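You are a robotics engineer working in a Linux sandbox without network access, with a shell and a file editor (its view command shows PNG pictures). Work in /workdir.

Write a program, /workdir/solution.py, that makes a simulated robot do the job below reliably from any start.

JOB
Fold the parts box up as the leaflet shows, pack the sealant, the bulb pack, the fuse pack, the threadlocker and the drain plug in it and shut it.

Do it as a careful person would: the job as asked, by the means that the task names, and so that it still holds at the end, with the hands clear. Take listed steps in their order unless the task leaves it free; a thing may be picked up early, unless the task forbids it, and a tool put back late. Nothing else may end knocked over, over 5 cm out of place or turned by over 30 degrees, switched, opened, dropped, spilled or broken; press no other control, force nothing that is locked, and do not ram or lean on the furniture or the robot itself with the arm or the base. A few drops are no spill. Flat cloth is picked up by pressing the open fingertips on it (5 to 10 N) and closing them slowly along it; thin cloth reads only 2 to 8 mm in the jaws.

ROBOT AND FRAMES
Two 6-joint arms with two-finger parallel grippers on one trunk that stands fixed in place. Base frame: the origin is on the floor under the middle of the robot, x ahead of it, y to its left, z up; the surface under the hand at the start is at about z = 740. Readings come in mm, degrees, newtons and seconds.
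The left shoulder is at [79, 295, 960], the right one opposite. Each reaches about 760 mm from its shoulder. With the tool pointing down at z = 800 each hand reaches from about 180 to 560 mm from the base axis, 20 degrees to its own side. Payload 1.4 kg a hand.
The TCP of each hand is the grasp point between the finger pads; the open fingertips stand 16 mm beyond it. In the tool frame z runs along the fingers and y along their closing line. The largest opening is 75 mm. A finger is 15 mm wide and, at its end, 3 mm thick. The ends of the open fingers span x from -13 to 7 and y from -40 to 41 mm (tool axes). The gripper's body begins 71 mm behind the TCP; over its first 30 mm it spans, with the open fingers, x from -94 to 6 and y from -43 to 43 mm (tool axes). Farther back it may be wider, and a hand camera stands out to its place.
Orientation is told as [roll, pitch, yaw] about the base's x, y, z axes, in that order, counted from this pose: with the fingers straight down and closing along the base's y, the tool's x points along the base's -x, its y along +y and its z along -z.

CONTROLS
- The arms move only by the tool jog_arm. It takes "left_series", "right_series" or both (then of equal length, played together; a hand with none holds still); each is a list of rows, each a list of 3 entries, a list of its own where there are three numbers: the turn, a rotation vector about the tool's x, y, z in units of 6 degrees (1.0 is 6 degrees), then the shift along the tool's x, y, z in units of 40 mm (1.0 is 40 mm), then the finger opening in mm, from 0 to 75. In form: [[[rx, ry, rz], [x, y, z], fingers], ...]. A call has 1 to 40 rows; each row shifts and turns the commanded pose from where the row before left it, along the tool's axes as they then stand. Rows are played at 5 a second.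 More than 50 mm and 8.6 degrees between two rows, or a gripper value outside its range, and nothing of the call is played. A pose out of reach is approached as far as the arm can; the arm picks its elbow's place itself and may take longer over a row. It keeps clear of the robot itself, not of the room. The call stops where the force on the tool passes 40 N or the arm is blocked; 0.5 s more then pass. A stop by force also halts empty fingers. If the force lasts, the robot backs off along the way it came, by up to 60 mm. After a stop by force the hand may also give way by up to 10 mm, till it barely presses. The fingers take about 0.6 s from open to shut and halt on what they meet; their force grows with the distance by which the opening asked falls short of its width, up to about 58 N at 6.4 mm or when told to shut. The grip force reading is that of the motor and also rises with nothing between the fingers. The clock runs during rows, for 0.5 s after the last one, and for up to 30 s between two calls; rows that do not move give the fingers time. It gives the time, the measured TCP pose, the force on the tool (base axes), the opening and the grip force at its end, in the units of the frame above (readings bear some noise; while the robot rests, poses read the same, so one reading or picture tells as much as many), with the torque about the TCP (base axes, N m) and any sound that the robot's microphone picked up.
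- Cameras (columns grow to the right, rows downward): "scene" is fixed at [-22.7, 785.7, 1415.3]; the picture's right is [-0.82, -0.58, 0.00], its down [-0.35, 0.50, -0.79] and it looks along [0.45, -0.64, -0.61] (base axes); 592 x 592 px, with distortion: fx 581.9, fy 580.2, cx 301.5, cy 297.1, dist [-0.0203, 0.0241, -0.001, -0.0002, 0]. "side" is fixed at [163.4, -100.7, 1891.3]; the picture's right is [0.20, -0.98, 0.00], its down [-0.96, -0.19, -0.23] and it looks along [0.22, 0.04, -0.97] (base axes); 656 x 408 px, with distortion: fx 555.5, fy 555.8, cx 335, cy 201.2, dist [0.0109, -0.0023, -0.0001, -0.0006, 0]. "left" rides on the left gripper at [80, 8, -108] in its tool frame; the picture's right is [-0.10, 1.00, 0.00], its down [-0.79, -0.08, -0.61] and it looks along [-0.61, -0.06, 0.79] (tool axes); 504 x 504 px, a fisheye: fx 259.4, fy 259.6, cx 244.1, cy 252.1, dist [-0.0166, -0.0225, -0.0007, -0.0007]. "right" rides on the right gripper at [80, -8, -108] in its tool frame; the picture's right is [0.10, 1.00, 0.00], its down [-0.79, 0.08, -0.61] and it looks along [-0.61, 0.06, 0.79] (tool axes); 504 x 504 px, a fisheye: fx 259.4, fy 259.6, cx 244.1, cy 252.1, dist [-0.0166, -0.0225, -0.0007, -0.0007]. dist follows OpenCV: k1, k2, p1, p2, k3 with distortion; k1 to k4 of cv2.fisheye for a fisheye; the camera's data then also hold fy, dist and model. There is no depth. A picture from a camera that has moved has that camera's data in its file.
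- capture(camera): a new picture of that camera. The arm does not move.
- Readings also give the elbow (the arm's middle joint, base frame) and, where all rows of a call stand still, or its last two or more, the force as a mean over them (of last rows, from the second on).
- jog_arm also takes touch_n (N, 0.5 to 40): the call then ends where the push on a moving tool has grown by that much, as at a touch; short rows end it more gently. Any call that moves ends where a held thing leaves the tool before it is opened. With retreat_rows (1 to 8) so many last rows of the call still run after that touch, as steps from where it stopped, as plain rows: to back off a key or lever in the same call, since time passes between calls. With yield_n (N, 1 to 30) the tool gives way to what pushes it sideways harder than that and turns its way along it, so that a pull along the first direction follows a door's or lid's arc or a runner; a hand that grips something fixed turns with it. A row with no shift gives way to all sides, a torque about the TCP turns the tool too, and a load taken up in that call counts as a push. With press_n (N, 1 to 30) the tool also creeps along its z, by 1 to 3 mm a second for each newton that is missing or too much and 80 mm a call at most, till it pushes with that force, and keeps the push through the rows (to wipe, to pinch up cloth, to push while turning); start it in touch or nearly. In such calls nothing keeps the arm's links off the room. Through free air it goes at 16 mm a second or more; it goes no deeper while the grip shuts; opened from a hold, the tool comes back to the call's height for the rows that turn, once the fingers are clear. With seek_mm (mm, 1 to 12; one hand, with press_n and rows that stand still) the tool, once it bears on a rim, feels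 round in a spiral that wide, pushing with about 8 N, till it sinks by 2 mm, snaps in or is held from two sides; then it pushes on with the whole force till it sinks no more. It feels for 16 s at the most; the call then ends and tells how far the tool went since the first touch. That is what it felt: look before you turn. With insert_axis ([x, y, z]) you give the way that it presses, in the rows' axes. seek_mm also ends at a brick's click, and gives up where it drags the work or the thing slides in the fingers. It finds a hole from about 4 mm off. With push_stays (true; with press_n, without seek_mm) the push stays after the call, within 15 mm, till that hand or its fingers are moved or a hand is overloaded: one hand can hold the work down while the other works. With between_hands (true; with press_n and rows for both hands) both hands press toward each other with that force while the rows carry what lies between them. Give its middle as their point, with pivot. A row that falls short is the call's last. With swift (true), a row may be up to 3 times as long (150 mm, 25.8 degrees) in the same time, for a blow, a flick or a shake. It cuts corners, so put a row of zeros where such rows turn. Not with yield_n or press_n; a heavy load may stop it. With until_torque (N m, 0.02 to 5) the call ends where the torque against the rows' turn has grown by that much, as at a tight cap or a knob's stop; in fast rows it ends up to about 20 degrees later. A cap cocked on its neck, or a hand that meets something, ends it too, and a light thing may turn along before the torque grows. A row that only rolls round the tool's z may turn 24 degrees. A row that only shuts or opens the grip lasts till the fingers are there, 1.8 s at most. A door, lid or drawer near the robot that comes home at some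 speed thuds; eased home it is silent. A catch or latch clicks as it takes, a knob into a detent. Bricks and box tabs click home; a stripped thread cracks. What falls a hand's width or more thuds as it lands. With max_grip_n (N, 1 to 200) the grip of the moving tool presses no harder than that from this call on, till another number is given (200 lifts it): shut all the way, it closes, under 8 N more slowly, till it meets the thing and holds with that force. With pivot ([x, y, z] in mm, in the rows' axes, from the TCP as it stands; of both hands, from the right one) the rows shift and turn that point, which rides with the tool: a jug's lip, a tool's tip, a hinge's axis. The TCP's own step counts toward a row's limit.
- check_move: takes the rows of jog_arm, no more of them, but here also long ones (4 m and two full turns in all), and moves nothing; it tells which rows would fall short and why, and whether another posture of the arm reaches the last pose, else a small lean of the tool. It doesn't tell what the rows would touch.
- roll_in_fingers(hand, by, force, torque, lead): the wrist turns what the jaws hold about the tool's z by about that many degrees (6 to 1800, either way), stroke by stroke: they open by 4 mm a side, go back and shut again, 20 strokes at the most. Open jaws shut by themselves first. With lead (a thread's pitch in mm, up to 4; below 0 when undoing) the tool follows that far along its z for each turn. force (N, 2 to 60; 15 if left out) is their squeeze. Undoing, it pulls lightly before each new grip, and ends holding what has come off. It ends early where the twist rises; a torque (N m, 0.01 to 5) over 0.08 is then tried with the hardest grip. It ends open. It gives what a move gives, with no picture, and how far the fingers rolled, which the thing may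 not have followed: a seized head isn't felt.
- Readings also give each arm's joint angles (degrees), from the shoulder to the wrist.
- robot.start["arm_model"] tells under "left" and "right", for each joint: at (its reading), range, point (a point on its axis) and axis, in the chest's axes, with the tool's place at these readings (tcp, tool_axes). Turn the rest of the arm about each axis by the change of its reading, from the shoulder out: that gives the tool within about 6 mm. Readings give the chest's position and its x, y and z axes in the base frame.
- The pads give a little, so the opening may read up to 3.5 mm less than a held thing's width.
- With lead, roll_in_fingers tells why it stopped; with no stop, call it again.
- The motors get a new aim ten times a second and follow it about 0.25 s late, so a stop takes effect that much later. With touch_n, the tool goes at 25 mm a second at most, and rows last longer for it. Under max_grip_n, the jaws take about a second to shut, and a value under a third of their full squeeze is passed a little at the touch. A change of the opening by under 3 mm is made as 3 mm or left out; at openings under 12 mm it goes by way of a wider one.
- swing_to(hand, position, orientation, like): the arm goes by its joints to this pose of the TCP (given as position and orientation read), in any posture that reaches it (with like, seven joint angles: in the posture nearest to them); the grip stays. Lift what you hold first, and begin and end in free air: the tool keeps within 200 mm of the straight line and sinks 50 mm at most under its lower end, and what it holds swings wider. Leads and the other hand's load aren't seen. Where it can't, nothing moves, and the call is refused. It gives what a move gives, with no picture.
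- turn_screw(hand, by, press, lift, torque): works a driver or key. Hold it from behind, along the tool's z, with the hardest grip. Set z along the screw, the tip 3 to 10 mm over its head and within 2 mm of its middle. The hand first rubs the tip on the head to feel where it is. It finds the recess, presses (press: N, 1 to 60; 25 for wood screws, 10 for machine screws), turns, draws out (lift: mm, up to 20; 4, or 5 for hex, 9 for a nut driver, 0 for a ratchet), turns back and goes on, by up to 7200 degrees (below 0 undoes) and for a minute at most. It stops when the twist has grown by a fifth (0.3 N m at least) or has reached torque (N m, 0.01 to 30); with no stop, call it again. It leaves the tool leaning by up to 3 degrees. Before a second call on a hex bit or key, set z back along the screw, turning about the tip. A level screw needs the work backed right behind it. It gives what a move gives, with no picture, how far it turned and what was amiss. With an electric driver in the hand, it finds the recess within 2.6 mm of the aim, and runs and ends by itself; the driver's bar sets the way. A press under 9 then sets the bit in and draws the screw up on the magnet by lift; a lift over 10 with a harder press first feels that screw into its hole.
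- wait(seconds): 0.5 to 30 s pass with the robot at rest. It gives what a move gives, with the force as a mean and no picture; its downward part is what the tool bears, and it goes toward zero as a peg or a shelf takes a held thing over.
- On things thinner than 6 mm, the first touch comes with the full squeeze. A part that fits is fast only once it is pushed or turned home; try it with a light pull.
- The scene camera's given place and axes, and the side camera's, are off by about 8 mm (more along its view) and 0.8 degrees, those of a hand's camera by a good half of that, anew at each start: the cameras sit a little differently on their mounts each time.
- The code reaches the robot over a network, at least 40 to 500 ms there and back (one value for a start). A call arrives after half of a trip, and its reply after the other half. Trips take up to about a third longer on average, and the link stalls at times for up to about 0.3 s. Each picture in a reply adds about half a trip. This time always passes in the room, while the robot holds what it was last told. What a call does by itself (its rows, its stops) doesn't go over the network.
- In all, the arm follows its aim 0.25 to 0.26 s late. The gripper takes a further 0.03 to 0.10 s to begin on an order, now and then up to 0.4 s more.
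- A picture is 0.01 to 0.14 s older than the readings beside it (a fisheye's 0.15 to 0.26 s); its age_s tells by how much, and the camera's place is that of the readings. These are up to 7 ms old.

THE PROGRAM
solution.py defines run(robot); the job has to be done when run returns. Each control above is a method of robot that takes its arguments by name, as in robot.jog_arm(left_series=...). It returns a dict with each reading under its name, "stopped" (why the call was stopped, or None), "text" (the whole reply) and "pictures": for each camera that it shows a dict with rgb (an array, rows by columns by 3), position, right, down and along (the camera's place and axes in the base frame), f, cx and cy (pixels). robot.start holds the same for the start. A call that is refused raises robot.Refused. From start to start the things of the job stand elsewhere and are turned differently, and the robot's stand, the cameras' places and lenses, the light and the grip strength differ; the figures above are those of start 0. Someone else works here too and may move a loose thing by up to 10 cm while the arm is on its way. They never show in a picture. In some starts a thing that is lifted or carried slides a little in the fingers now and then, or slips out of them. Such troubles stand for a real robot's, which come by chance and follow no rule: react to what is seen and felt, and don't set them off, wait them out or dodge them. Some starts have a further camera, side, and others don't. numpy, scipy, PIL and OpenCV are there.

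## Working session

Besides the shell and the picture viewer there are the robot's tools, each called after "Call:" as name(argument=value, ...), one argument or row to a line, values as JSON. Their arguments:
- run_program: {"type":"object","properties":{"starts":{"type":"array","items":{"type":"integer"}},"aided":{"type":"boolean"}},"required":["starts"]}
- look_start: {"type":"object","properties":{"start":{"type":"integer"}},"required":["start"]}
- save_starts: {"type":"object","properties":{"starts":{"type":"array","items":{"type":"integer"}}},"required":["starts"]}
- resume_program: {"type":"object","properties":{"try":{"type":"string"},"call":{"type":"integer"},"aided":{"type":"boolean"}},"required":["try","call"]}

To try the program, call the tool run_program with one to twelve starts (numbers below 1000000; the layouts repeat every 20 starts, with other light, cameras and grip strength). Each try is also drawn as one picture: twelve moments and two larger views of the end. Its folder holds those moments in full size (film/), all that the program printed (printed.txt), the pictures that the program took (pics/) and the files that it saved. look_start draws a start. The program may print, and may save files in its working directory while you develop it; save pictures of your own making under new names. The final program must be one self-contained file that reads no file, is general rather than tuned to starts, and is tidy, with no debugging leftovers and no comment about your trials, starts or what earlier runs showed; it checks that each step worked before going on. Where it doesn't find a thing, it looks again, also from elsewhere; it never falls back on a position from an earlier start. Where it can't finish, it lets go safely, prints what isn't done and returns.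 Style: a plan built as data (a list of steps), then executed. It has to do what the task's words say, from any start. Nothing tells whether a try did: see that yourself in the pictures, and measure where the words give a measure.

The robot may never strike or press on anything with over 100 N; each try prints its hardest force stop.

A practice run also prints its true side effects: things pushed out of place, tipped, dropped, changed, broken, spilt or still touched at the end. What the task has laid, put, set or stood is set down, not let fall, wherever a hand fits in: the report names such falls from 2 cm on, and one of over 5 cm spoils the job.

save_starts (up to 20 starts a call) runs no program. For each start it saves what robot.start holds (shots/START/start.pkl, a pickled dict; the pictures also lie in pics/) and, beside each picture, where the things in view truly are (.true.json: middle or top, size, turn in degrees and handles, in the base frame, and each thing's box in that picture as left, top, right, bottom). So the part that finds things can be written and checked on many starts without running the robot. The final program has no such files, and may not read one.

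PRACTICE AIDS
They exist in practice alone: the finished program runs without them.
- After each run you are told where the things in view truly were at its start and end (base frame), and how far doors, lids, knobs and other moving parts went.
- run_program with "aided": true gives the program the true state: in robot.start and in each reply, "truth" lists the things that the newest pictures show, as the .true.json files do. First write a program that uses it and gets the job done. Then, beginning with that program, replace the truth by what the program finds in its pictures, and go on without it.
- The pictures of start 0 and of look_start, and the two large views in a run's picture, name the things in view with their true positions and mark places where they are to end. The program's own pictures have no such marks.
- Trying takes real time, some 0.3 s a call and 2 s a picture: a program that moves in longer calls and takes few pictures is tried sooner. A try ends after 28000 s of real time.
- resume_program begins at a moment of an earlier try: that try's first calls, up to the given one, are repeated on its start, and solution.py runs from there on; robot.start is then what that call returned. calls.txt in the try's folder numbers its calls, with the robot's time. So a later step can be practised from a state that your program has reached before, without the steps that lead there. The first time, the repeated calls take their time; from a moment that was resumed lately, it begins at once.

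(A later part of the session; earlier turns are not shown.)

View /workdir/v/m.png

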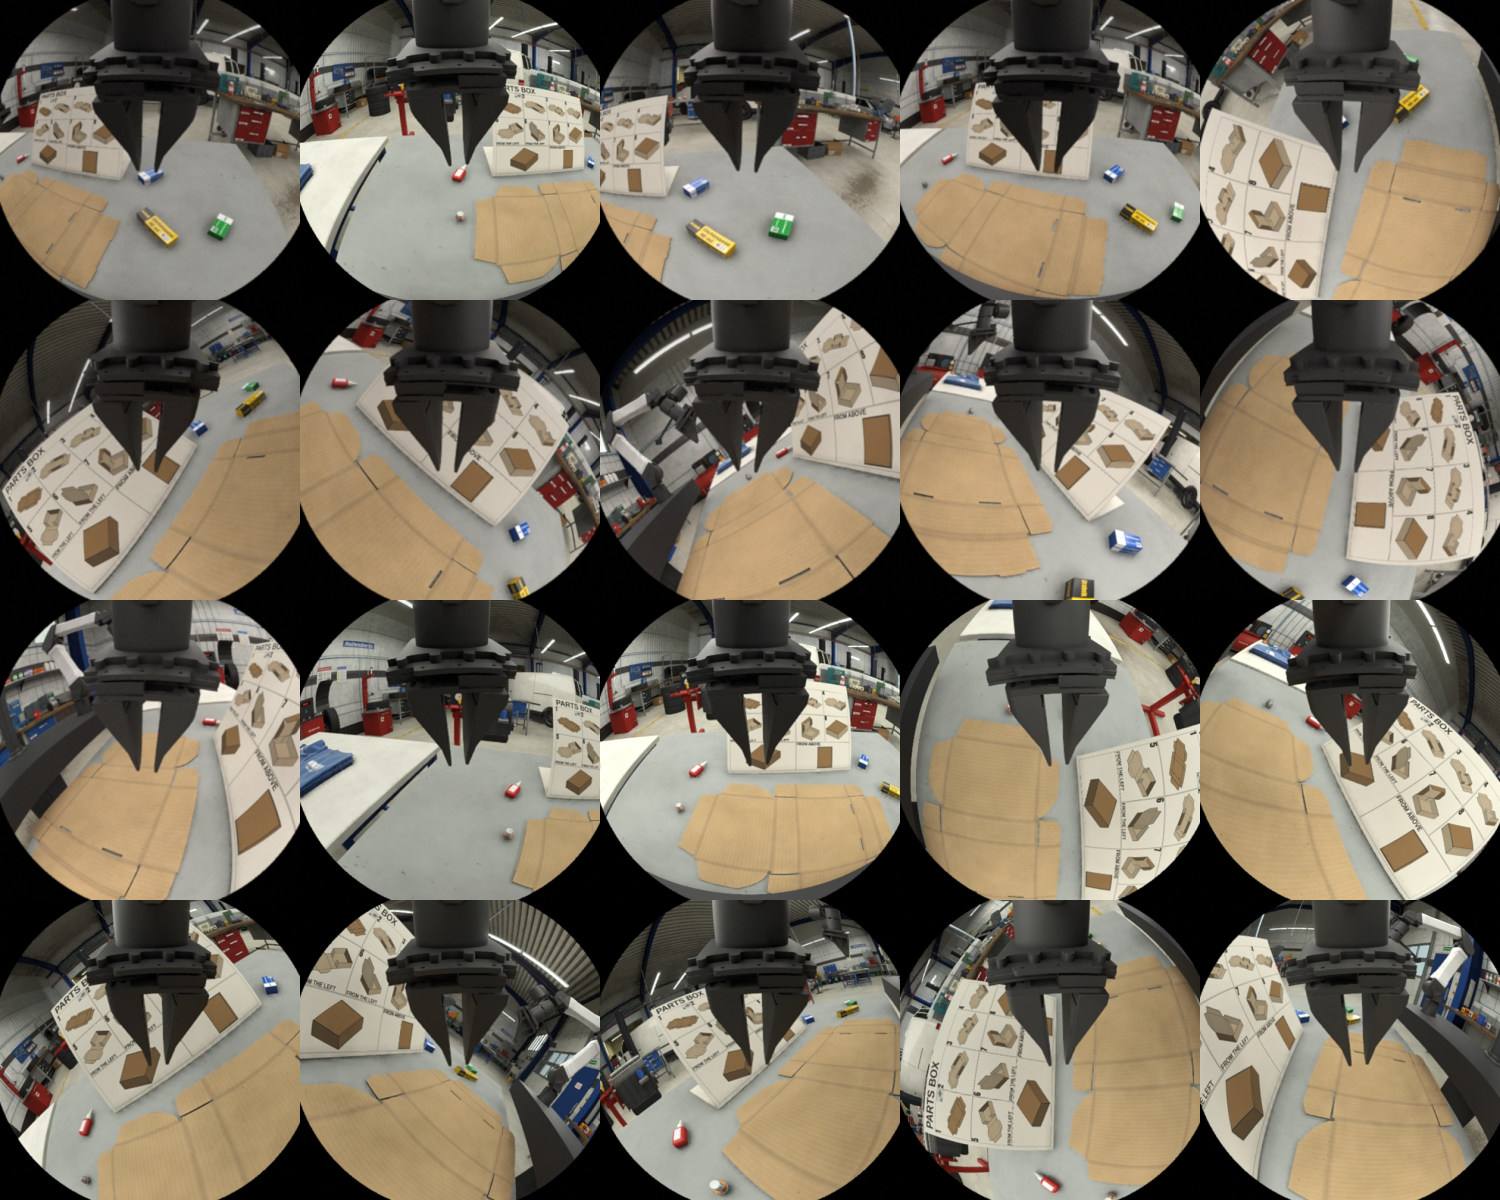

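```bash
cd /workdir; python3 - <<'E'
import re
p='src/p3_vision.py';s=open(p).read()
s=s.replace('''Fit = namedtuple("Fit", "box doubt found share")''','''Fit = namedtuple("Fit", "box doubt scatter found share")''')
s=s.replace('''    holds the moved box, each crease's remaining doubt, the count of edges found and their share of those sought.''','''    holds the moved box, each crease's remaining doubt, the pose's covariance, the count of edges found
    and their share of those sought.''')
s=s.replace('''return Fit(box, dict(zip(names, spread[6:])), 0, 0.0)''','''return Fit(box, dict(zip(names, spread[6:])), np.diag(spread[:6] ** 2), 0, 0.0)''')
s=s.replace('''    doubt = np.sqrt(np.diag(np.linalg.inv(normal)))[6:]
    return Fit(moved(values), dict(zip(names, doubt)), int(found.sum()), float(found[edges.kind < SHADE].mean()))''','''    scatter = np.linalg.inv(normal)
    doubt = dict(zip(names, np.sqrt(np.diag(scatter))[6:]))
    return Fit(moved(values), doubt, scatter[:6, :6], int(found.sum()), float(found[edges.kind < SHADE].mean()))''')
open(p,'w').write(s)
E
cat > dev/cal1.py <<'E'
from vt import *
Shot=namedtuple("Shot","arm picture read widths")
def shots_of(log):
    H=Hands(type('R',(),{'start':log[0][2]}));out=[]
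    for n,k,r in log[1:]:
        if n=='capture':
            if k['camera'] in SIDE: out.append(Shot(H.arms[k['camera']],r['pictures'][k['camera']],{a:a.read for a in H.arms.values()},{a:a.width for a in H.arms.values()}))
        else: H.note(r)
    return H,out
def view_of(shot):
    balls=np.vstack([arm_balls(a.side,q+a.offsets,shot.widths[a]) for a,q in shot.read.items()]);a=shot.arm
    return View(shot.picture,forward(a.side,shot.read[a]+a.offsets)@a.camera@a.mount,balls)
def true_box(log):
    P={}
    for n,k,r in log:
        for t in r.get('truth',[]):
            if t['name']=='parts box': c=t['centre'];y=t['yaw']
            if 'now' in t: n=t['name'][10:];P[TN.get(n,n)]=t['centre']
    # yaw from panel middles
    d=vec(*P['flap'][:2])-vec(*P['inner wall'][:2]);y=math.degrees(math.atan2(d[1],d[0]))-90
    T=frame(rz(y),[*c[:2],740])
    return T@np.diag([-1.,1,1,1]) if abs(wrapped(y))>90 else T
def upright(T):
    return T@np.diag([-1.,1,1,1]) if T[0,0]<0 else T
def solve(arms,box,seen):
    PRI=vec(2,2,2,2,2,4,4,4,4,.3,.3,.3);centre=box.pose[:3,3]
    def parts(x): return {a:x[3+12*i:15+12*i]*PRI for i,a in enumerate(arms)},small_move(vec(x[0],x[1],0,0,0,x[2]),centre)@box.pose
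    def res(x):
        cal,B=parts(x);out=[x[3:]]
        for shot,rel,W in seen:
            a=shot.arm;S=forward(a.side,shot.read[a]+cal[a][:6])@a.camera@small_move(cal[a][6:])@rel
            e=W@vec(*(S[:3,3]-B[:3,3]),*turn_of(S[:3,:3]@B[:3,:3].T));n=norm(e)
            out.append(e*(np.sqrt(9*np.log1p(n*n/9))/(n+1e-9) if robust else 1))
        return np.concatenate(out)
    robust=False;x=least_squares(res,np.zeros(27),loss='soft_l1',max_nfev=15).x;robust=True;x=least_squares(res,x,max_nfev=15).x
    cal,box.pose=parts(x)
    for a in arms: a.offsets,a.mount=cal[a][:6],small_move(cal[a][6:])
    return np.linalg.norm(res(x)[24:].reshape(-1,6),axis=1),cal
def calibrate(H,shots,verbose=False):
    arms=list(H.arms.values());t=time.time()
    wide=[view_of(s) for s in shots if forward(s.arm.side,s.read[s.arm])[2,3]>TABLE+205]
    box=search_box(Box(frame(None,(400,0,TABLE))),wide,np.arange(0,360,4));box.pose=upright(box.pose);first=box.pose.copy();t1=time.time()-t
    for reaches,lee in (((40,28,18,12,8,5,3),(25,25,20,3,3,5)),((18,12,8,5,3),(12,12,12,2,2,2)),((6,4,3),(12,12,12,2,2,2))):
        seen=[];fits=[]
        for s in shots:
            v=view_of(s);F=fit_box(box,v,{'pose':lee},reaches);fits.append((v,F))
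            if F.found>=25 and F.share>0.6:
                lever=np.eye(6);lever[:3,3:]=np.radians(np.cross(np.eye(3),F.box.pose[:3,3]-v.eye)).T
                C=F.scatter+lever@np.diag(vec(.8,.8,.8,.25,.25,.25)**2)@lever.T
                seen.append((s,inverse(v.pose)@F.box.pose,np.linalg.inv(np.linalg.cholesky(C))))
        r,cal=solve(arms,box,seen)
        if verbose: print('  ',len(seen),r,[round(F.share,2) for v,F in fits])
    return box,first,r,cal,fits,(t1,time.time()-t)
if __name__=='__main__':
    for st in sys.argv[1:]:
        log=load(f'060_start{st}');H,shots=shots_of(log);T=true_box(log)
        box,first,r,cal,fits,t=calibrate(H,shots,len(sys.argv)==2)
        e=lambda B:vec(*(B[:2,3]-T[:2,3]),heading(B@inverse(T)))
        print(st,'search',e(first),'final',e(box.pose),len(r),'res',np.round(np.median(r),1),np.round(r.max(),1),np.array(t))
        for a in cal: print('     ',a.name,cal[a])
        pickle.dump(({a.name:cal[a] for a in cal},box.pose),open(f'/workdir/dev/cal_{st}.pkl','wb'))
    sheet([draw(v,F.box,300,'%.2f'%F.share) for v,F in fits],5)
E
cd dev; python3 cal1.py 0
```

```text
   17 [6.2 5.9 5.6 5.7 6.6 6.3 6.3 6.4 5.7 6.1 6.  5.8 5.6 5.5 6.3 5.8 5.7] [0.0, 0.99, 0.0, 0.0, 1.0, 1.0, 1.0, 0.98, 0.68, 0.99, 0.97, 0.97, 1.0, 1.0, 0.94, 1.0, 0.99, 0.99, 1.0, 0.98]
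   20 [1.6 2.2 1.9 1.4 1.  1.4 1.7 1.4 0.6 1.2 1.7 3.  2.1 1.5 3.2 1.9 0.9 1.3 1.9 1.6] [0.98, 0.99, 0.97, 0.99, 1.0, 1.0, 0.98, 0.99, 0.96, 0.99, 0.98, 0.97, 1.0, 1.0, 0.96, 1.0, 0.99, 0.99, 1.0, 0.98]
   20 [1.8 2.3 1.6 1.6 0.9 1.5 1.5 1.  0.6 1.2 1.2 3.1 2.1 1.7 3.  2.  0.8 1.  1.7 1.7] [0.98, 0.99, 0.97, 0.99, 1.0, 1.0, 0.98, 0.99, 0.96, 0.99, 0.98, 0.96, 1.0, 1.0, 0.96, 1.0, 0.99, 0.99, 1.0, 0.98]
0 search [ 17.  -13.    4.9] final [-0.   4.5  0.6] 20 res 1.6 3.1 [3.4 9.8]
      left [-0.5  0.4 -0.   0.7  0.3 -4.   0.7 -3.2 -5.5  0.1  0.   0. ]
      right [ 0.9 -0.1  0.4 -1.4  1.1  3.   2.2  3.6  3.2  0.2  0.1  0.1]
```

```bash
cd /workdir; python3 - <<'E'
p='src/p3_vision.py';s=open(p).read()
s=s.replace("& (points[:, 2] > TABLE - 6)","& (apply(inverse(frames[0]), points)[:, 2] > -6)")
open(p,'w').write(s)
E
cd dev; export OMP_NUM_THREADS=1 OPENBLAS_NUM_THREADS=1; (python3 cal1.py 0 1 2 3 4 5 > /tmp/a.txt & python3 cal1.py 9 10 14 16 17 18 > /tmp/b.txt; wait); cat /tmp/a.txt /tmp/b.txt
```

```text
0 search [ 17.  -13.    4.9] final [0.  4.5 0.6] 20 res 1.6 3.1 [ 3.4 10.1]
      left [-0.5  0.4 -0.   0.7  0.3 -4.   0.7 -3.3 -5.4  0.1  0.   0. ]
      right [ 0.9 -0.1  0.4 -1.4  1.1  3.   2.2  3.6  3.2  0.2  0.1  0.1]
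1 search [ 25.  -15.    2.7] final [-17.4  -8.4  -2.1] 20 res 1.3 2.2 [ 4.3 10.6]
      left [ 2.6  0.1  0.2  0.1  1.8 -0.7  3.1  0.8 -0.1 -0.2  0.2  0.1]
      right [-2.4 -0.2  1.3  4.4 -1.2 -1.5  4.   2.3 -7.7  0.3  0.2  0.1]
2 search [16.   3.   1.4] final [-12.6  -6.5  -0.5] 20 res 1.8 2.4 [ 3.5 10.1]
      left [ 0.4  0.1  0.5  1.5 -0.4  1.1  2.4  2.5 -4.2  0.1  0.1  0. ]
      right [-0.6  0.3  0.3  3.1  1.   0.2 -5.1  0.8 -3.3 -0.5  0.2  0.2]
3 search [-7.   5.  -2.4] final [ 1.4 -3.2 -0.2] 20 res 1.3 2.1 [2.8 8.8]
      left [ 0.7 -0.1 -0.  -0.8  1.   2.5  4.4  4.9 -8.7  0.2 -0.  -0.1]
      right [-0.5 -0.   0.3 -0.5  0.1 -2.6 -3.5 -0.1 -4.6 -0.4  0.   0. ]
4 search [1.  9.  1.8] final [11.3 -8.5 -1.1] 20 res 1.8 3.2 [3.2 9.9]
      left [ 1.   0.2 -0.6 -2.9 -0.1 -2.7  2.7  0.8 -8.  -0.3  0.2  0.1]
      right [-0.1  0.  -0.  -1.5  2.2 -2.3 -0.6  2.2 -3.1  0.1  0.1  0.1]
5 search [-5.  -2.   0.9] final [2.3 3.8 0.6] 20 res 1.5 3.1 [3.5 9.9]
      left [-0.7 -0.1  0.4 -0.5  0.  -0.4  1.1  1.4  1.9 -0.2  0.1  0. ]
      right [ 1.1 -0.2  0.4 -1.9  1.9  0.1  5.   5.1 -4.1 -0.1 -0.2 -0.2]
9 search [ 1.   2.  -1.6] final [-7.3  4.2  0.6] 20 res 1.4 2.6 [3.3 9.5]
      left [-1.2 -0.1  0.9  2.1 -0.3  1.3  4.1  4.2 -0.4 -0.3  0.2  0.1]
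      right [ 0.3 -0.2  0.7  0.4 -0.8 -1.2 -0.4  2.  -5.3 -0.4 -0.1 -0.1]
10 search [ 9.  -2.   2.3] final [-6.6  2.4  0.2] 20 res 1.5 2.6 [3.4 9.4]
      left [ 0.3 -0.2  0.7  1.1  1.7 -0.9  3.3  5.   2.1 -0.1 -0.  -0.1]
      right [ 0.4 -0.4  0.8  0.9  1.2  0.9  2.2  1.5 -2.9 -0.3 -0.  -0. ]
14 search [  2.  -17.    4.7] final [-1.5 -2.8 -0.8] 20 res 1.5 2.5 [ 4.1 10.4]
      left [ 1.4 -0.2  0.4 -1.   2.5  2.1  6.3  6.1  8.4 -0.1  0.2  0. ]
      right [-1.1  0.2  0.2  0.9 -1.7 -3.7 -2.7  2.5 -1.6 -0.2  0.2  0.2]
16 search [6.  3.  1.2] final [ 3.3 -2.9 -0.6] 20 res 1.6 3.1 [3.5 9.8]
      left [ 0.8 -0.  -0.1 -1.2  0.6 -2.4 -1.7  3.8 -5.6 -0.2  0.2  0.2]
      right [ 0.2  0.4 -0.4 -0.2  0.8 -4.2 -1.3  2.7 -3.9 -0.2 -0.2 -0.2]
17 search [-7.   3.   0.3] final [ 2.6 -2.2  0. ] 20 res 1.5 2.8 [ 3.7 10.1]
      left [-0.6  0.2  0.2 -0.3 -1.2  3.4  3.1  0.  -7.6  0.   0.4  0.2]
      right [-1.1  0.5 -0.  -0.5 -1.6 -1.1 -6.1  5.2 -3.7 -0.3 -0.2 -0.1]
18 search [-4.  -6.   0.4] final [7.5 5.2 0.8] 20 res 1.7 2.8 [ 3.5 10.8]
      left [-1.  -0.   0.4 -1.6 -0.5 -2.3 -1.9  0.3 11.  -0.1 -0.2 -0.1]
      right [-0.3  0.2 -0.1 -2.5 -2.4 -2.4  1.1  4.  -6.1  0.4 -0.2 -0.2]
```

```bash
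cd /workdir/dev; cat > cal2.py <<'E'
from cal1 import *
def get_seen(st):
    f=f'/tmp/seen_{st}.pkl'
    if os.path.exists(f): return pickle.load(open(f,'rb'))
    log=load(f'060_start{st}');H,shots=shots_of(log);T=true_box(log);cal,B=pickle.load(open(f'cal_{st}.pkl','rb'));out=[]
    for a in H.arms.values(): a.offsets,a.mount=cal[a.name][:6],small_move(cal[a.name][6:])
    jog=[k for (n,k,r),(n2,k2,_) in zip(log,log[1:]) if n2=='capture' and k2['camera'] in SIDE]
    for s,k in zip(shots,jog):
        v=view_of(s);F=fit_box(Box(B),v,{'pose':(12,12,12,2,2,2)},(6,4,3,3))
        lever=np.eye(6);lever[:3,3:]=np.radians(np.cross(np.eye(3),F.box.pose[:3,3]-v.eye)).T
        out.append(dict(side=s.arm.side,q=s.read[s.arm],cam=s.arm.camera,rel=inverse(v.pose)@F.box.pose,C=F.scatter,lever=lever,head=k['extra']['arms'][s.arm.name]['heading'],sent=joints_for(s.arm.side,k['extra']['arms'][s.arm.name]['sent'])[0]))
    pickle.dump((out,T),open(f,'wb'));return out,T
STS=[0,1,2,3,4,5,9,10,14,16,17,18]
if __name__=='__main__':
  for st in STS:
    seen,T=get_seen(st)
    for side in (1,-1):
        S=[s for s in seen if s['side']==side];W=[np.linalg.inv(np.linalg.cholesky(s['C']+s['lever']@np.diag(vec(.8,.8,.8,.25,.25,.25)**2)@s['lever'].T)) for s in S]
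        PRI=vec(2,2,2,2,2,4,4,4,4,.3,.3,.3)
        def res(x,fix):
            B=small_move(vec(x[0],x[1],0,0,0,x[2]),T[:3,3])@T;c=x[3:]*PRI;out=[x[3:],x[:3]*vec(1,1,4)/(.5 if fix else 100)]
            for s,w in zip(S,W):
                M=forward(side,s['q']+c[:6])@s['cam']@small_move(c[6:])@s['rel'];out.append(w@vec(*(M[:3,3]-B[:3,3]),*turn_of(M[:3,:3]@B[:3,:3].T)))
            return np.concatenate(out)
        a=least_squares(res,np.zeros(15),args=(1,));b=least_squares(res,np.zeros(15),args=(0,))
        J1=vec(60,300*side,740);B=small_move(vec(b.x[0],b.x[1],0,0,0,b.x[2]),T[:3,3])@T
        print(st,side,'fixed',round(2*a.cost),a.x[3:]*PRI,'free',round(2*b.cost),'axis err in box frame',(apply(inverse(B),J1)-apply(inverse(T),J1))[:2])
E
python3 cal2.py
```

```text
0 1 fixed 74 [ 0.1  0.5 -0.4  0.9  0.2 -4.   0.8 -3.5 -4.4  0.  -0.  -0. ] free 64 axis err in box frame [ 2.8 -1.8]
0 -1 fixed 32 [ 0.4 -0.5  1.1 -1.7  1.1  3.   2.1  4.   2.2  0.2  0.2  0.1] free 24 axis err in box frame [-4.1 -0.7]
1 1 fixed 26 [ 0.4  0.3 -0.3  0.3  1.8 -0.7  3.2  0.7  0.4 -0.1  0.1  0.1] free 23 axis err in box frame [ 2.2 -1.3]
1 -1 fixed 431 [-1.7  1.  -1.3  5.1 -1.1 -2.5  3.9  3.2 -1.5  0.8  0.3  0.2] free 40 axis err in box frame [23.9 -3.5]
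2 1 fixed 76 [-0.9  0.6 -0.5  1.9 -0.4  0.8  2.6  2.4 -2.5  0.2  0.1 -0. ] free 48 axis err in box frame [ 8.9 -0.4]
2 -1 fixed 179 [-0.5  1.6 -2.1  3.9  0.9 -0.3 -4.5  0.1  1.7 -0.3  0.2  0.2] free 44 axis err in box frame [14.6 -1.3]
3 1 fixed 33 [ 0.5 -0.4  0.6 -1.1  1.   2.5  4.4  5.2 -9.8  0.1 -0.  -0.1] free 25 axis err in box frame [-2.9  2.3]
3 -1 fixed 31 [ 0.  -0.   0.3 -0.5  0.  -2.5 -3.4 -0.  -4.7 -0.4 -0.   0. ] free 29 axis err in box frame [-0.6  2.2]
4 1 fixed 202 [  0.8  -0.9   1.7  -3.5  -0.   -2.2   2.8   1.8 -14.   -0.7   0.2   0.1] free 73 axis err in box frame [-17.   -3.4]
4 -1 fixed 47 [ 1.3 -0.4  0.9 -1.8  2.2 -2.2 -0.6  2.4 -4.9 -0.1  0.1  0.1] free 34 axis err in box frame [-6.1  2.6]
5 1 fixed 25 [-0.2 -0.2  0.5 -0.5 -0.  -0.5  1.2  1.5  1.9 -0.2  0.1  0. ] free 24 axis err in box frame [-0.4 -0.7]
5 -1 fixed 64 [ 0.9 -0.7  1.3 -2.2  1.9  0.3  5.1  5.6 -5.6 -0.2 -0.2 -0.2] free 53 axis err in box frame [-5.1  4.4]
9 1 fixed 104 [-1.2  0.6 -0.6  2.6 -0.4  1.1  4.2  4.   2.1 -0.2  0.1  0. ] free 31 axis err in box frame [11.9  2.2]
9 -1 fixed 54 [-0.8  0.2  0.1  0.6 -0.8 -1.5 -0.6  2.1 -4.6 -0.4 -0.  -0. ] free 35 axis err in box frame [ 6.5 -1.1]
10 1 fixed 64 [ 0.2  0.5 -0.6  1.6  1.7 -1.1  3.4  4.7  3.9  0.  -0.  -0.1] free 30 axis err in box frame [ 5.7 -5.3]
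10 -1 fixed 55 [-0.2  0.   0.1  1.1  1.2  0.5  2.4  1.3 -1.3 -0.3  0.  -0. ] free 33 axis err in box frame [ 5.4 -3.1]
14 1 fixed 54 [ 0.8 -0.3  0.7 -1.1  2.5  2.2  6.5  6.4  8.2 -0.2  0.2  0. ] free 51 axis err in box frame [-1.9 -2.1]
14 -1 fixed 38 [-0.8  0.7 -0.7  1.2 -1.6 -3.9 -3.2  2.2 -0.7 -0.1  0.3  0.2] free 22 axis err in box frame [5.8 1.3]
16 1 fixed 78 [ 0.5 -0.2  0.6 -1.4  0.6 -2.4 -1.3  4.4 -7.6 -0.4  0.1  0.1] free 58 axis err in box frame [-5.5 -4.7]
16 -1 fixed 23 [ 0.7  0.4 -0.3 -0.2  0.8 -4.3 -1.4  2.7 -4.1 -0.2 -0.2 -0.1] free 20 axis err in box frame [-1.6  2.5]
17 1 fixed 46 [-0.6  0.   0.6 -0.5 -1.2  3.4  3.2  0.2 -8.6 -0.   0.4  0.2] free 22 axis err in box frame [-2.   5.4]
17 -1 fixed 39 [-0.7  0.4  0.2 -0.6 -1.6 -0.8 -5.8  5.3 -3.8 -0.3 -0.3 -0.2] free 36 axis err in box frame [-0.3 -1.9]
18 1 fixed 53 [-0.1 -0.3  1.  -1.8 -0.5 -2.1 -1.9  0.6  9.8 -0.2 -0.2 -0.1] free 46 axis err in box frame [-3.9 -0.1]
18 -1 fixed 126 [ -0.4  -0.6   1.5  -3.1  -2.4  -2.    0.8   5.1 -10.1   0.2  -0.2  -0.2] free 60 axis err in box frame [-11.9  -0.4]
```

```bash
cd /workdir/dev; cat > cal3.py <<'E'
from cal2 import *
P0=[2,2,2,2,2,4,4,4,4,.3,.3,.3]
def pos_only(side,q,a,b):
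    T=forward(side,q+a);T[:3,3]=forward(side,q+b)[:3,3];return T
MODELS={
 'off':(P0,lambda sd,s,c:forward(sd,s['q']+c[:6])),
 'base':(P0+[12,12,12],lambda sd,s,c:shifted(forward(sd,s['q']+c[:6]),c[12:15])),
 'tcp':(P0+[1]*5,lambda sd,s,c:pos_only(sd,s['q'],c[:6],vec(*c[12:17],0))),
 'toolrot':(P0+[3,3],lambda sd,s,c:forward(sd,s['q']+c[:6])@frame(turn([c[12],c[13],0]))),
 'back':(P0+[.3]*6,lambda sd,s,c:forward(sd,s['q']+c[:6]+c[12:18]*s['head'])),
 'links':(P0+[10,10],lambda sd,s,c:shifted(forward(sd,s['q']+c[:6]),rz(-sd*s['q'][0])@vec(c[12],0,c[13]))),
}
def fit(st,side,model,fix=1):
    seen,T=get_seen(st);PRI,f=MODELS[model];PRI=vec(*PRI)
    S=[s for s in seen if s['side']==side];W=[np.linalg.inv(np.linalg.cholesky(s['C']+s['lever']@np.diag(vec(.8,.8,.8,.25,.25,.25)**2)@s['lever'].T)) for s in S]
    def res(x):
        B=small_move(vec(x[0],x[1],0,0,0,x[2]),T[:3,3])@T;c=x[3:]*PRI;out=[x[3:],x[:3]*vec(1,1,4)/(.5 if fix else 100)]
        for s,w in zip(S,W):
            M=f(side,s,c)@s['cam']@small_move(c[6:12])@s['rel'];out.append(w@vec(*(M[:3,3]-B[:3,3]),*turn_of(M[:3,:3]@B[:3,:3].T)))
        return np.concatenate(out)
    a=least_squares(res,np.zeros(3+len(PRI)));return round(2*a.cost),a.x[3:]*PRI,a.x[:3]
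if __name__=='__main__':
  tot={m:0 for m in MODELS}
  for st in STS:
    for side in (1,-1):
        R={m:fit(st,side,m) for m in MODELS}
        for m in R: tot[m]+=R[m][0]
        if R['off'][0]>100: 
            for m in R: print(st,side,m,*R[m][:2])
  print(tot)
E
python3 cal3.py
```

```text
1 -1 off 431 [-1.7  1.  -1.3  5.1 -1.1 -2.5  3.9  3.2 -1.5  0.8  0.3  0.2]
1 -1 base 43 [-0.4 -0.2  1.3  4.5 -1.2 -1.6  4.   2.6 -8.   0.3  0.2  0.1 23.9  0.3 -1. ]
1 -1 tcp 324 [-0.4  1.7  1.7  1.7 -0.9 -1.6 -0.3 -0.6 -1.3  0.4  0.4  0.3 -2.4 -0.9  1.   1.8 -2.8]
1 -1 toolrot 421 [-1.7  0.9 -1.2  5.  -1.1 -2.5  4.5  1.6 -1.5 -0.   0.1 -0.  -0.3  1. ]
1 -1 back 389 [-2.1  1.6 -2.5  5.9 -1.3 -2.7  5.8  1.6 -0.8  0.7  0.2  0.1 -0.2  0.   0.5  0.1 -0.2  0.1]
1 -1 links 332 [-1.9 -0.1  1.6  3.8 -1.3 -2.6  4.3  0.1 -2.2  0.5  0.4  0.2 14.3  6.7]
2 -1 off 179 [-0.5  1.6 -2.1  3.9  0.9 -0.3 -4.5  0.1  1.7 -0.3  0.2  0.2]
2 -1 base 42 [-0.   0.1 -0.2  3.8  1.   0.2 -5.   1.5 -3.9 -0.6  0.2  0.2 14.4  2.7 -4.3]
2 -1 tcp 163 [ 0.1  1.2  1.2  1.2  1.1  0.2 -5.2 -1.3  1.1 -0.5  0.2  0.2 -1.   0.5 -0.7  2.  -0.1]
2 -1 toolrot 176 [-0.5  1.6 -2.1  3.9  1.  -0.3 -4.   0.9  1.7 -0.  -0.1  0.  -0.4 -0.4]
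2 -1 back 153 [-0.7  1.9 -2.6  4.2  0.8 -0.5 -3.7 -0.5  1.6 -0.4  0.1  0.1 -0.2 -0.1  0.3  0.1 -0.1  0. ]
2 -1 links 144 [-0.6  0.5 -0.3  3.5  0.9 -0.3 -4.6 -0.6  0.8 -0.4  0.2  0.2  8.8  1. ]
4 1 off 202 [  0.8  -0.9   1.7  -3.5  -0.   -2.2   2.8   1.8 -14.   -0.7   0.2   0.1]
4 1 base 75 [ -0.4   0.3  -0.2  -3.2  -0.1  -2.9   3.1   0.6  -8.9  -0.5   0.1   0.1 -16.8  -2.9   1.7]
4 1 tcp 161 [  0.1  -1.   -1.   -1.    0.2  -2.7   5.5   3.3 -13.8  -0.5   0.   -0.    0.8   0.4   0.   -1.1  -0.4]
4 1 toolrot 196 [  0.8  -0.9   1.7  -3.5  -0.1  -2.2   3.2   3.4 -14.   -0.    0.   -0.   -0.2  -0.8]
4 1 back 156 [  0.9  -1.3   2.   -3.6   0.2  -2.    3.3   1.7 -14.3  -0.6   0.1   0.    0.    0.4  -0.3  -0.3   0.1  -0.2]
4 1 links 133 [  0.8   0.5  -1.5  -2.2   0.1  -2.3   2.7   3.8 -12.2  -0.5   0.3   0.2 -13.9  -6.7]
9 1 off 104 [-1.2  0.6 -0.6  2.6 -0.4  1.1  4.2  4.   2.1 -0.2  0.1  0. ]
9 1 base 31 [-0.5 -0.   1.   2.  -0.3  1.4  4.1  4.1 -0.2 -0.3  0.2  0.1 11.9 -1.   0.9]
9 1 tcp 93 [-0.7  0.9  0.9  0.9 -0.1  1.5  4.6  2.6  2.4 -0.3  0.  -0.  -1.5 -0.1  0.3  1.3 -1.2]
9 1 toolrot 104 [-1.2  0.6 -0.6  2.6 -0.4  1.1  4.3  4.2  2.1 -0.1  0.1 -0.  -0.1 -0.1]
9 1 back 85 [-1.4  1.  -1.4  3.1 -0.5  0.9  2.8  2.9  2.1 -0.2  0.2  0.1 -0.2  0.1  0.3  0.  -0.1 -0. ]
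9 1 links 92 [-1.2  0.2  0.6  2.  -0.4  1.   4.2  2.9  2.1 -0.2  0.1  0.   5.2  3.1]
18 -1 off 126 [ -0.4  -0.6   1.5  -3.1  -2.4  -2.    0.8   5.1 -10.1   0.2  -0.2  -0.2]
18 -1 base 58 [ -1.    0.4   0.3  -3.2  -2.5  -2.4   1.    3.5  -6.1   0.4  -0.2  -0.2 -11.8   0.    3.8]
18 -1 tcp 119 [ -0.8  -0.8  -0.8  -0.8  -2.2  -2.3  -1.5   6.3 -10.2   0.3  -0.1  -0.   -0.3   0.2   0.5  -1.6  -2.6]
18 -1 toolrot 124 [ -0.4  -0.6   1.5  -3.2  -2.4  -2.    0.4   4.4 -10.2  -0.1   0.   -0.    0.3   0.3]
18 -1 back 94 [ -0.3  -0.8   1.8  -3.3  -2.2  -1.9   0.    5.5 -10.8   0.2  -0.1  -0.1  -0.1   0.2  -0.3  -0.2  -0.   -0.1]
18 -1 links 97 [-0.3  0.4 -0.2 -2.7 -2.3 -2.   0.9  5.8 -8.9  0.3 -0.2 -0.2 -8.7 -1.5]
{'off': 1954, 'base': 916, 'tcp': 1698, 'toolrot': 1913, 'back': 1617, 'links': 1592}
```

```bash
cd /workdir/dev; cat > cal4.py <<'E'
from cal3 import *
A=[];E=[]
for st in STS:
    log=load(f'060_start{st}')
    for h,side in SIDE.items():
        c,x,_=fit(st,side,'base')
        d=np.array([read_pose(r,h)[:3,3]-forward(side,vec(*r[h+'_joint angles'])[[0,1,3,4,5,6]] if 0 else joints_for(side,read_pose(r,h))[0])[:3,3] for n,k,r in log if 'left_position' in r])
        dq=np.array([vec(*r[h+'_joint angles'])[[0,1,3,4,5,6]]-joints_for(side,read_pose(r,h))[0] for n,k,r in log if 'left_position' in r])
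        q=joints_for(side,read_pose(log[0][2],h))[0];e=forward(side,q+x[:6])[:3,3]-forward(side,q)[:3,3]
        print(st,h[0],c,x[:6],'base',x[12:],'start pose err',e+x[12:],'dq',dq.mean(0),forward(side,q)[:3,3])
        A.append((side,x))
pickle.dump(A,open('/tmp/A.pkl','wb'))
E
python3 cal4.py
```

```text
0 l 63 [ 0.   0.5  0.4  0.3  0.2 -4.1] base [ 2.8 -2.   2.7] start pose err [ 0.8  2.3 -0.8] dq [-0. -0.  0.  0.  0.  0.] [332.9 214.4 988.8]
0 r 24 [ 0.3 -0.1  0.5 -1.5  1.1  2.9] base [-4.1 -0.9  0.7] start pose err [-0.9 -2.2 -1. ] dq [-0.  -0.1  0.  -0.  -0.   0. ] [ 346.2 -498.2  951.6]
1 l 21 [ 0.4  0.3  0.5 -0.5  1.8 -0.7] base [ 2.  -1.3  3.5] start pose err [ 4.2  1.4 -1.3] dq [-0.  0. -0.  0. -0. -0.] [267.1  62.7 990.3]
1 r 43 [-0.4 -0.2  1.3  4.5 -1.2 -1.6] base [23.9  0.3 -1. ] start pose err [ 2.  -9.5 -0.2] dq [-0. -0.  0. -0. -0. -0.] [ 289.3 -165.6 1008.6]
2 l 47 [-0.2  0.3  0.8  1.1 -0.4  1. ] base [8.3 2.  2.8] start pose err [ 0.5 -1.8 -0.5] dq [ 0. -0. -0.  0.  0.  0.] [297.1 406.7 949.8]
2 r 42 [-0.   0.1 -0.2  3.8  1.   0.2] base [14.4  2.7 -4.3] start pose err [ 2.  12.4 -1.3] dq [ 0.  0. -0. -0.  0. -0.] [ 262.8 -585.4  954.2]
3 l 25 [ 0.4  0.   0.2 -1.2  1.   2.5] base [-3.   2.   1.8] start pose err [0.7 2.1 0.3] dq [-0. -0. -0. -0. -0.  0.] [306.9 382.8 951.1]
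3 r 29 [-0.3  0.   0.4 -0.6  0.  -2.6] base [-0.6  2.2  0.7] start pose err [ 0.7 -0.9 -1.3] dq [-0.  0. -0. -0. -0. -0.] [ 307.3 -246.5  999.3]
4 l 75 [-0.4  0.3 -0.2 -3.2 -0.1 -2.9] base [-16.8  -2.9   1.7] start pose err [-3.2 -6.2 -1.1] dq [ 0.  0.  0. -0.  0.  0.] [301.  134.8 951.1]
4 r 34 [ 0.7  0.1  0.4 -1.9  2.3 -2.5] base [-6.1  3.1  2.6] start pose err [ 1.2  1.3 -1.3] dq [ 0.  0. -0.  0.  0. -0.] [ 295.8 -154.3 1002.3]
5 l 24 [-0.3 -0.1  0.8 -0.9  0.  -0.5] base [-0.1 -1.1  2.1] start pose err [ 0.5  0.7 -1.1] dq [ 0.  0.  0. -0. -0.  0.] [357.3 163.9 952.2]
5 r 53 [ 0.4 -0.2  0.6 -2.1  1.9 -0. ] base [-6.4  2.2  1.6] start pose err [-2.4 -4.4 -0.5] dq [ 0.  -0.1  0.  -0.  -0.   0. ] [ 278.4 -442.6  999.2]
9 l 31 [-0.5 -0.   1.   2.  -0.3  1.4] base [11.9 -1.   0.9] start pose err [ 4.3  7.8 -1.3] dq [ 0.  0.  0. -0.  0. -0.] [269.   54.3 952.2]
9 r 34 [-0.2 -0.   1.2 -0.2 -0.8 -1.1] base [ 5.9 -2.2  3. ] start pose err [ 4.1  1.3 -2. ] dq [-0.  0. -0.  0. -0. -0.] [ 210.  -511.4  981.2]
10 l 29 [ 0.4 -0.1  1.   0.8  1.7 -1. ] base [ 7.2 -2.6  2.1] start pose err [ 2.7  5.  -1.1] dq [-0.  0.  0. -0. -0. -0.] [326.3  77.  952.1]
10 r 33 [ 0.2 -0.4  0.8  0.9  1.2  0.8] base [ 6.2 -0.5 -0.4] start pose err [-0.9  3.8 -0.7] dq [-0. -0. -0.  0.  0. -0.] [ 213.  -513.5  982.7]
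14 l 49 [ 0.5  0.   1.  -1.7  2.5  2. ] base [-2.4 -2.   3.8] start pose err [ 1.4 -0.  -1.7] dq [ 0.  -0.  -0.  -0.   0.1  0.1] [380.6 195.2 952.2]
14 r 22 [-0.4  0.2  0.1  1.  -1.7 -3.7] base [ 5.9 -0.5 -0.4] start pose err [ 3.   1.7 -1.5] dq [ 0. -0.  0. -0. -0.  0.] [ 282.9 -438.6  951.1]
16 l 57 [-0.2  0.1  0.5 -1.7  0.6 -2.8] base [-6.2 -4.   2.8] start pose err [-0.4 -0.9 -0.7] dq [ 0. -0. -0. -0.  0.  0.] [355.5 170.8 952. ]
16 r 20 [ 0.4  0.4 -0.1 -0.4  0.8 -4.5] base [-1.2  2.8  1. ] start pose err [ 1.  -0.1 -1.1] dq [ 0.   0.  -0.  -0.   0.   0.1] [ 306.4 -130.7 1010.4]
17 l 22 [-0.2  0.3  0.3 -0.6 -1.2  3.7] base [-1.3  5.3  1.4] start pose err [-2.3  0.1 -0.9] dq [ 0.  0. -0.  0. -0.  0.] [267.1  53.5 952.2]
17 r 35 [-0.6  0.6  0.4 -1.  -1.7 -0.7] base [-0.7 -1.4  3. ] start pose err [ 2.8  0.7 -1.3] dq [-0. -0.  0. -0.  0. -0.] [ 303.1 -250.7 1018.1]
18 l 46 [-0.3  0.1  0.6 -1.8 -0.5 -2.3] base [-3.9 -0.3  1.5] start pose err [-0.1  4.4 -2.6] dq [ 0.  0. -0.  0.  0.  0.] [341.2 504.9 953.7]
18 r 58 [-1.   0.4  0.3 -3.2 -2.5 -2.4] base [-11.8   0.    3.8] start pose err [-0.7 -7.2 -1.8] dq [ 0.  0.  0. -0. -0. -0.] [ 252.  -475.6 1000.1]
```

```bash
cd /workdir/dev; cat > cal5.py <<'E'
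from cal3 import *
A=pickle.load(open('/tmp/A.pkl','rb'))
def res(p):
    out=[]
    for side,x in A:
        q=joints_for(side,hand_pose((p[0],p[1]*side,p[2]),0,p[3],at=vec(0,0,0)))[0]
        out.append(forward(side,q+x[:6])[:3,3]-forward(side,q)[:3,3]+x[12:])
    return np.array(out)
r=least_squares(lambda p:res(p).ravel(),[300,300,950,0]);print(r.x,res(r.x).mean(0),res(r.x).std(0))
for p in ([320,300,950,0],[330,280,900,0],[380,200,800,0]): print(p,res(p).mean(0),res(p).std(0))
X=np.array([x for s,x in A]);np.set_printoptions(precision=2);print(X.mean(0),X.std(0))
for sd in (1,-1): print(np.array([x for s,x in A if s==sd]).mean(0))
E
python3 cal5.py
```

```text
[354.4 290.7 926.5   1.4] [-0.2  0.1 -0.9] [1.  1.3 0.5]
[320, 300, 950, 0] [-0.   0.1 -0.9] [1.  1.3 0.6]
[330, 280, 900, 0] [-0.5  0.  -0.8] [0.9 1.4 0.6]
[380, 200, 800, 0] [-0.9 -0.1 -0.7] [0.9 2.7 0.7]
[-0.06  0.11  0.53 -0.35  0.24 -0.8   0.98  2.25 -2.55 -0.15  0.04  0.01  0.99  0.    1.56] [0.41 0.24 0.39 1.88 1.31 2.23 3.19 2.15 4.99 0.24 0.17 0.13 8.48 2.26 1.77]
[-0.04  0.14  0.58 -0.63  0.44 -0.32  2.52  1.9  -1.33 -0.14  0.06  0.01 -0.13 -0.65  2.27]
[-0.08  0.07  0.48 -0.07  0.05 -1.28 -0.56  2.59 -3.78 -0.15  0.01  0.01  2.11  0.66  0.86]
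```

```bash
cd /workdir/dev; cat > cal6.py <<'E'
from cal3 import *
np.set_printoptions(precision=2)
for st in STS:
    seen,T=get_seen(st)
    for side in (1,-1):
        S=[s for s in seen if s['side']==side];D=np.array([s['sent']-s['q'] for s in S]);Hd=np.array([s['head'] for s in S])
        co=np.array([np.linalg.lstsq(np.c_[Hd[:,j],np.ones(len(S))],D[:,j],rcond=None)[0] for j in range(6)])
        print(st,side,'fric',co[:,0],'bias',co[:,1],'res',(D-Hd*co[:,0]-co[:,1]).std(0))
E
python3 cal6.py
```

```text
0 1 fric [0.27 0.59 0.71 0.56 0.58 0.19] bias [ 0.03  0.2  -0.26  0.01  0.12  0.11] res [0.15 0.3  0.23 0.21 0.19 0.14]
0 -1 fric [0.24 0.6  0.66 0.61 0.46 0.32] bias [-0.1   0.18 -0.32  0.12 -0.03 -0.08] res [0.18 0.24 0.18 0.28 0.21 0.25]
1 1 fric [0.2  0.79 0.86 0.72 0.5  0.28] bias [ 0.07  0.05 -0.26  0.05  0.08  0.1 ] res [0.14 0.27 0.36 0.3  0.17 0.21]
1 -1 fric [0.2  0.7  0.81 0.62 0.48 0.34] bias [-0.03  0.09 -0.32  0.12  0.08  0.05] res [0.13 0.23 0.27 0.26 0.28 0.23]
2 1 fric [0.29 0.66 0.76 0.71 0.57 0.37] bias [ 0.14  0.21 -0.45  0.21  0.13  0.05] res [0.18 0.24 0.23 0.26 0.27 0.12]
2 -1 fric [0.21 0.81 0.9  0.79 0.5  0.3 ] bias [-0.06  0.04 -0.34  0.12  0.08  0.  ] res [0.19 0.24 0.33 0.18 0.24 0.26]
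3 1 fric [0.37 0.59 0.54 0.39 0.52 0.28] bias [ 0.01  0.07 -0.24  0.11  0.05  0.07] res [0.08 0.17 0.29 0.22 0.12 0.16]
3 -1 fric [0.28 0.51 0.54 0.41 0.45 0.42] bias [-0.03  0.14 -0.3   0.07 -0.05 -0.08] res [0.21 0.23 0.21 0.14 0.15 0.18]
4 1 fric [0.21 0.56 0.63 0.53 0.51 0.4 ] bias [ 0.08  0.19 -0.39  0.04  0.11  0.05] res [0.09 0.28 0.29 0.33 0.16 0.15]
4 -1 fric [0.29 0.6  0.73 0.75 0.5  0.42] bias [ 0.01  0.09 -0.21 -0.04  0.04  0.01] res [0.23 0.24 0.27 0.2  0.29 0.27]
5 1 fric [0.34 0.73 0.8  0.47 0.61 0.45] bias [ 0.01  0.24 -0.48  0.2   0.07  0.  ] res [0.11 0.23 0.29 0.22 0.16 0.18]
5 -1 fric [0.35 0.55 0.82 0.65 0.55 0.19] bias [-0.08  0.23 -0.61  0.31  0.01 -0.  ] res [0.14 0.3  0.23 0.26 0.24 0.19]
9 1 fric [0.32 0.65 0.68 0.55 0.58 0.3 ] bias [ 0.09  0.07 -0.28  0.06  0.12 -0.01] res [0.16 0.31 0.26 0.26 0.26 0.26]
9 -1 fric [0.36 0.63 0.68 0.54 0.53 0.44] bias [ 0.04 -0.03 -0.2   0.07  0.09 -0.03] res [0.1  0.24 0.18 0.31 0.23 0.14]
10 1 fric [0.27 0.55 0.68 0.52 0.41 0.28] bias [-0.04  0.17 -0.38  0.17 -0.03 -0.1 ] res [0.1  0.33 0.24 0.19 0.2  0.15]
10 -1 fric [0.24 0.6  0.64 0.48 0.39 0.21] bias [ 0.02  0.14 -0.26  0.06  0.04  0.06] res [0.1  0.2  0.15 0.17 0.21 0.14]
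14 1 fric [0.27 0.62 0.53 0.45 0.47 0.39] bias [ 0.05 -0.02 -0.15  0.05  0.01 -0.05] res [0.12 0.21 0.32 0.32 0.13 0.16]
14 -1 fric [0.24 0.66 0.66 0.51 0.41 0.33] bias [-0.02  0.05 -0.17 -0.05  0.01  0.04] res [0.11 0.2  0.23 0.2  0.13 0.15]
16 1 fric [0.16 0.68 0.64 0.47 0.54 0.49] bias [-0.01  0.04 -0.21  0.03 -0.05  0.01] res [0.18 0.2  0.3  0.28 0.2  0.18]
16 -1 fric [0.28 0.68 0.75 0.62 0.49 0.29] bias [ 0.18  0.12 -0.46  0.36  0.12  0.27] res [0.2  0.31 0.34 0.33 0.14 0.27]
17 1 fric [0.39 0.61 0.62 0.54 0.49 0.35] bias [ 0.02  0.17 -0.2  -0.12 -0.09 -0.01] res [0.09 0.19 0.2  0.17 0.17 0.19]
17 -1 fric [0.28 0.61 0.59 0.55 0.63 0.27] bias [ 0.08  0.21 -0.34 -0.02  0.04  0.13] res [0.19 0.29 0.23 0.18 0.12 0.19]
18 1 fric [0.29 0.52 0.49 0.37 0.62 0.49] bias [-0.01  0.17 -0.38  0.17  0.   -0.05] res [0.14 0.19 0.26 0.34 0.21 0.18]
18 -1 fric [0.29 0.73 0.9  0.7  0.56 0.38] bias [ 0.01  0.02 -0.35  0.22 -0.03  0.15] res [0.15 0.29 0.28 0.22 0.22 0.15]
```

```bash
cd /workdir; python3 - <<'E'
p='src/p4_motion.py';s=open(p).read()
s=s.replace('''ROW_LIMIT = (48, 8.3)
''','''ROW_LIMIT = (48, 8.3)
FRICTION = vec(0.27, 0.64, 0.64, 0.5, 0.5, 0.35)        # how far each joint trails its command
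''')
s=s.replace('''        self.offsets = np.zeros(6)                      # true joint angles less the read ones
        self.camera = inverse(read_pose(reply, name)) @ camera_pose(reply["pictures"][name])
        self.mount = np.eye(4)                          # true camera pose in the reported one
        self.friction = vec(0.25, 0.65, 0.6, 0.45, 0.5, 0.35)
''','''        self.told_camera = inverse(read_pose(reply, name)) @ camera_pose(reply["pictures"][name])
        self.usual = joints_for(self.side, frame(FINGERS_DOWN, (345, 295 * self.side, 935)))[0]
        self.set_errors(np.zeros(15))
''')
s=s.replace('''    def note(self, reply):
        self.read =''','''    def set_errors(self, errors):
        """Takes the joints' offsets, the camera's on its mount and the tool's shift in the usual posture."""
        self.errors, self.offsets, self.camera = errors, errors[:6], self.told_camera @ small_move(errors[6:12])
        self.root = errors[12:] + (forward(self.side, self.usual) - forward(self.side, self.usual + self.offsets))[:3, 3]

    def note(self, reply):
        self.read =''')
s=s.replace('''    @property
    def pose(self):
        return forward(self.side, self.read + self.offsets)

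    def balls(self):
        return arm_balls(self.side, self.read + self.offsets, self.width)
''','''    def pose_at(self, q):
        return shifted(forward(self.side, q), self.root)

    def balls_at(self, q, opening):
        return arm_balls(self.side, q, opening) + (*self.root, 0)

    @property
    def pose(self):
        return self.pose_at(self.read + self.offsets)

    def balls(self):
        return self.balls_at(self.read + self.offsets, self.width)

    def reach(self, pose):
        """The true joint angles for a pose, and how far they stay from their ends."""
        return joints_for(self.side, shifted(pose, -self.root))
''')
s=s.replace("q, margin = joints_for(self.side, pose)","q, margin = self.reach(pose)")
s=s.replace("joints_for(self.side, aim)[0] + lean","self.reach(aim)[0] + lean").replace("heading * self.friction","heading * FRICTION")
open(p,'w').write(s)
p='src/p5_bench.py';s=open(p).read()
s=s.replace("arm_balls(arm.side, q, opening)","arm.balls_at(q, opening)").replace("joints_for(arm.side, arm.aim)","arm.reach(arm.aim)").replace("np.round(forward(arm.side, goal)","np.round(arm.pose_at(goal)").replace("Way(forward(arm.side, q)","Way(arm.pose_at(q)")
open(p,'w').write(s)
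p='src/p6_fold.py';s=open(p).read()
s=s.replace("joints_for(arm.side, turned(angle, 0).pose)","arm.reach(turned(angle, 0).pose)")
open(p,'w').write(s)
E
grep -n "joints_for\|forward(" src/p5* src/p6* src/p4*; cd dev; cat > it1.py <<'E'
from cal1 import *
ims=[]
for st in [0,1,2,3,4,5,9,10,14,16,17,18]:
    tj=json.load(open(f'/workdir/shots/{st}/pics/000_scene.true.json')) if 0 else None
    log=load(f'060_start{st}');cal,B=pickle.load(open(f'cal_{st}.pkl','rb'));items={t['name']:t for n,k,r in log for t in r.get('truth',[]) if 'parts box' not in t['name']}
    if st==0: print(items)
    caps=[r['pictures'][k['camera']] for n,k,r in log if n=='capture' and k['camera'] in SIDE]
    for nm in ('sealant','bulb pack','fuse pack','threadlocker','drain plug'):
        c=vec(*items[nm]['centre']);best=None
        for p in caps:
            v=View(p,camera_pose(p),np.zeros((0,4)));px=v.pixels(c[None])[0];d=norm(c-v.eye)
            if v.shows(c[None])[0] and px[1]<290 and px[1]>40 and 50<px[0]<450 and (best is None or d<best[0]): best=d,p,px
        if best is None: ims.append(np.zeros((150,150,3),np.uint8));continue
        d,p,px=best;m=cv2.getRectSubPix(p['rgb'],(100,100),tuple(px.tolist()))[::-1,::-1,::-1];ims.append(cv2.resize(m,(150,150),interpolation=cv2.INTER_CUBIC))
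sheet(ims,10)
E
python3 it1.py
```

```text
src/p5_bench.py:31:            return all((self.room(arm, q, opening) >= need).all() and joints_for(arm.side, forward(arm.side, q))[1] > 0.5
src/p5_bench.py:36:            drawn, margin = joints_for(arm.side, shifted(forward(arm.side, q), shift))
src/p4_motion.py:21:        self.usual = joints_for(self.side, frame(FINGERS_DOWN, (345, 295 * self.side, 935)))[0]
src/p4_motion.py:33:        self.root = errors[12:] + (forward(self.side, self.usual) - forward(self.side, self.usual + self.offsets))[:3, 3]
src/p4_motion.py:36:        self.read = joints_for(self.side, read_pose(reply, self.name))[0]
src/p4_motion.py:41:        return shifted(forward(self.side, q), self.root)
src/p4_motion.py:55:        return joints_for(self.side, shifted(pose, -self.root))
src/p4_motion.py:83:                target = forward(self.side, command)
{'sealant': {'name': 'sealant', 'centre': [486.0, -311.0, 751.0], 'size': [105.0, 30.0, 22.0], 'yaw': 105.0, 'tilt': 0, 'foot_top_z': [740.0, 762.0]}, 'bulb pack': {'name': 'bulb pack', 'centre': [421.0, -202.0, 751.0], 'size': [70.0, 36.0, 23.0], 'yaw': 12.0, 'tilt': 0, 'foot_top_z': [740.0, 763.0]}, 'fuse pack': {'name': 'fuse pack', 'centre': [570.0, -217.0, 749.0], 'size': [60.0, 40.0, 18.0], 'yaw': -45.0, 'tilt': 0, 'foot_top_z': [740.0, 758.0]}, 'threadlocker': {'name': 'threadlocker', 'centre': [595.0, 478.0, 750.0], 'size': [83.0, 32.0, 20.0], 'yaw': -70.0, 'tilt': 0, 'foot_top_z': [740.0, 760.0]}, 'drain plug': {'name': 'drain plug', 'centre': [497.0, 384.0, 751.0], 'size': [20.0, 20.0, 23.0], 'yaw': 11.0, 'tilt': 0, 'foot_top_z': [740.0, 763.0]}}
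```

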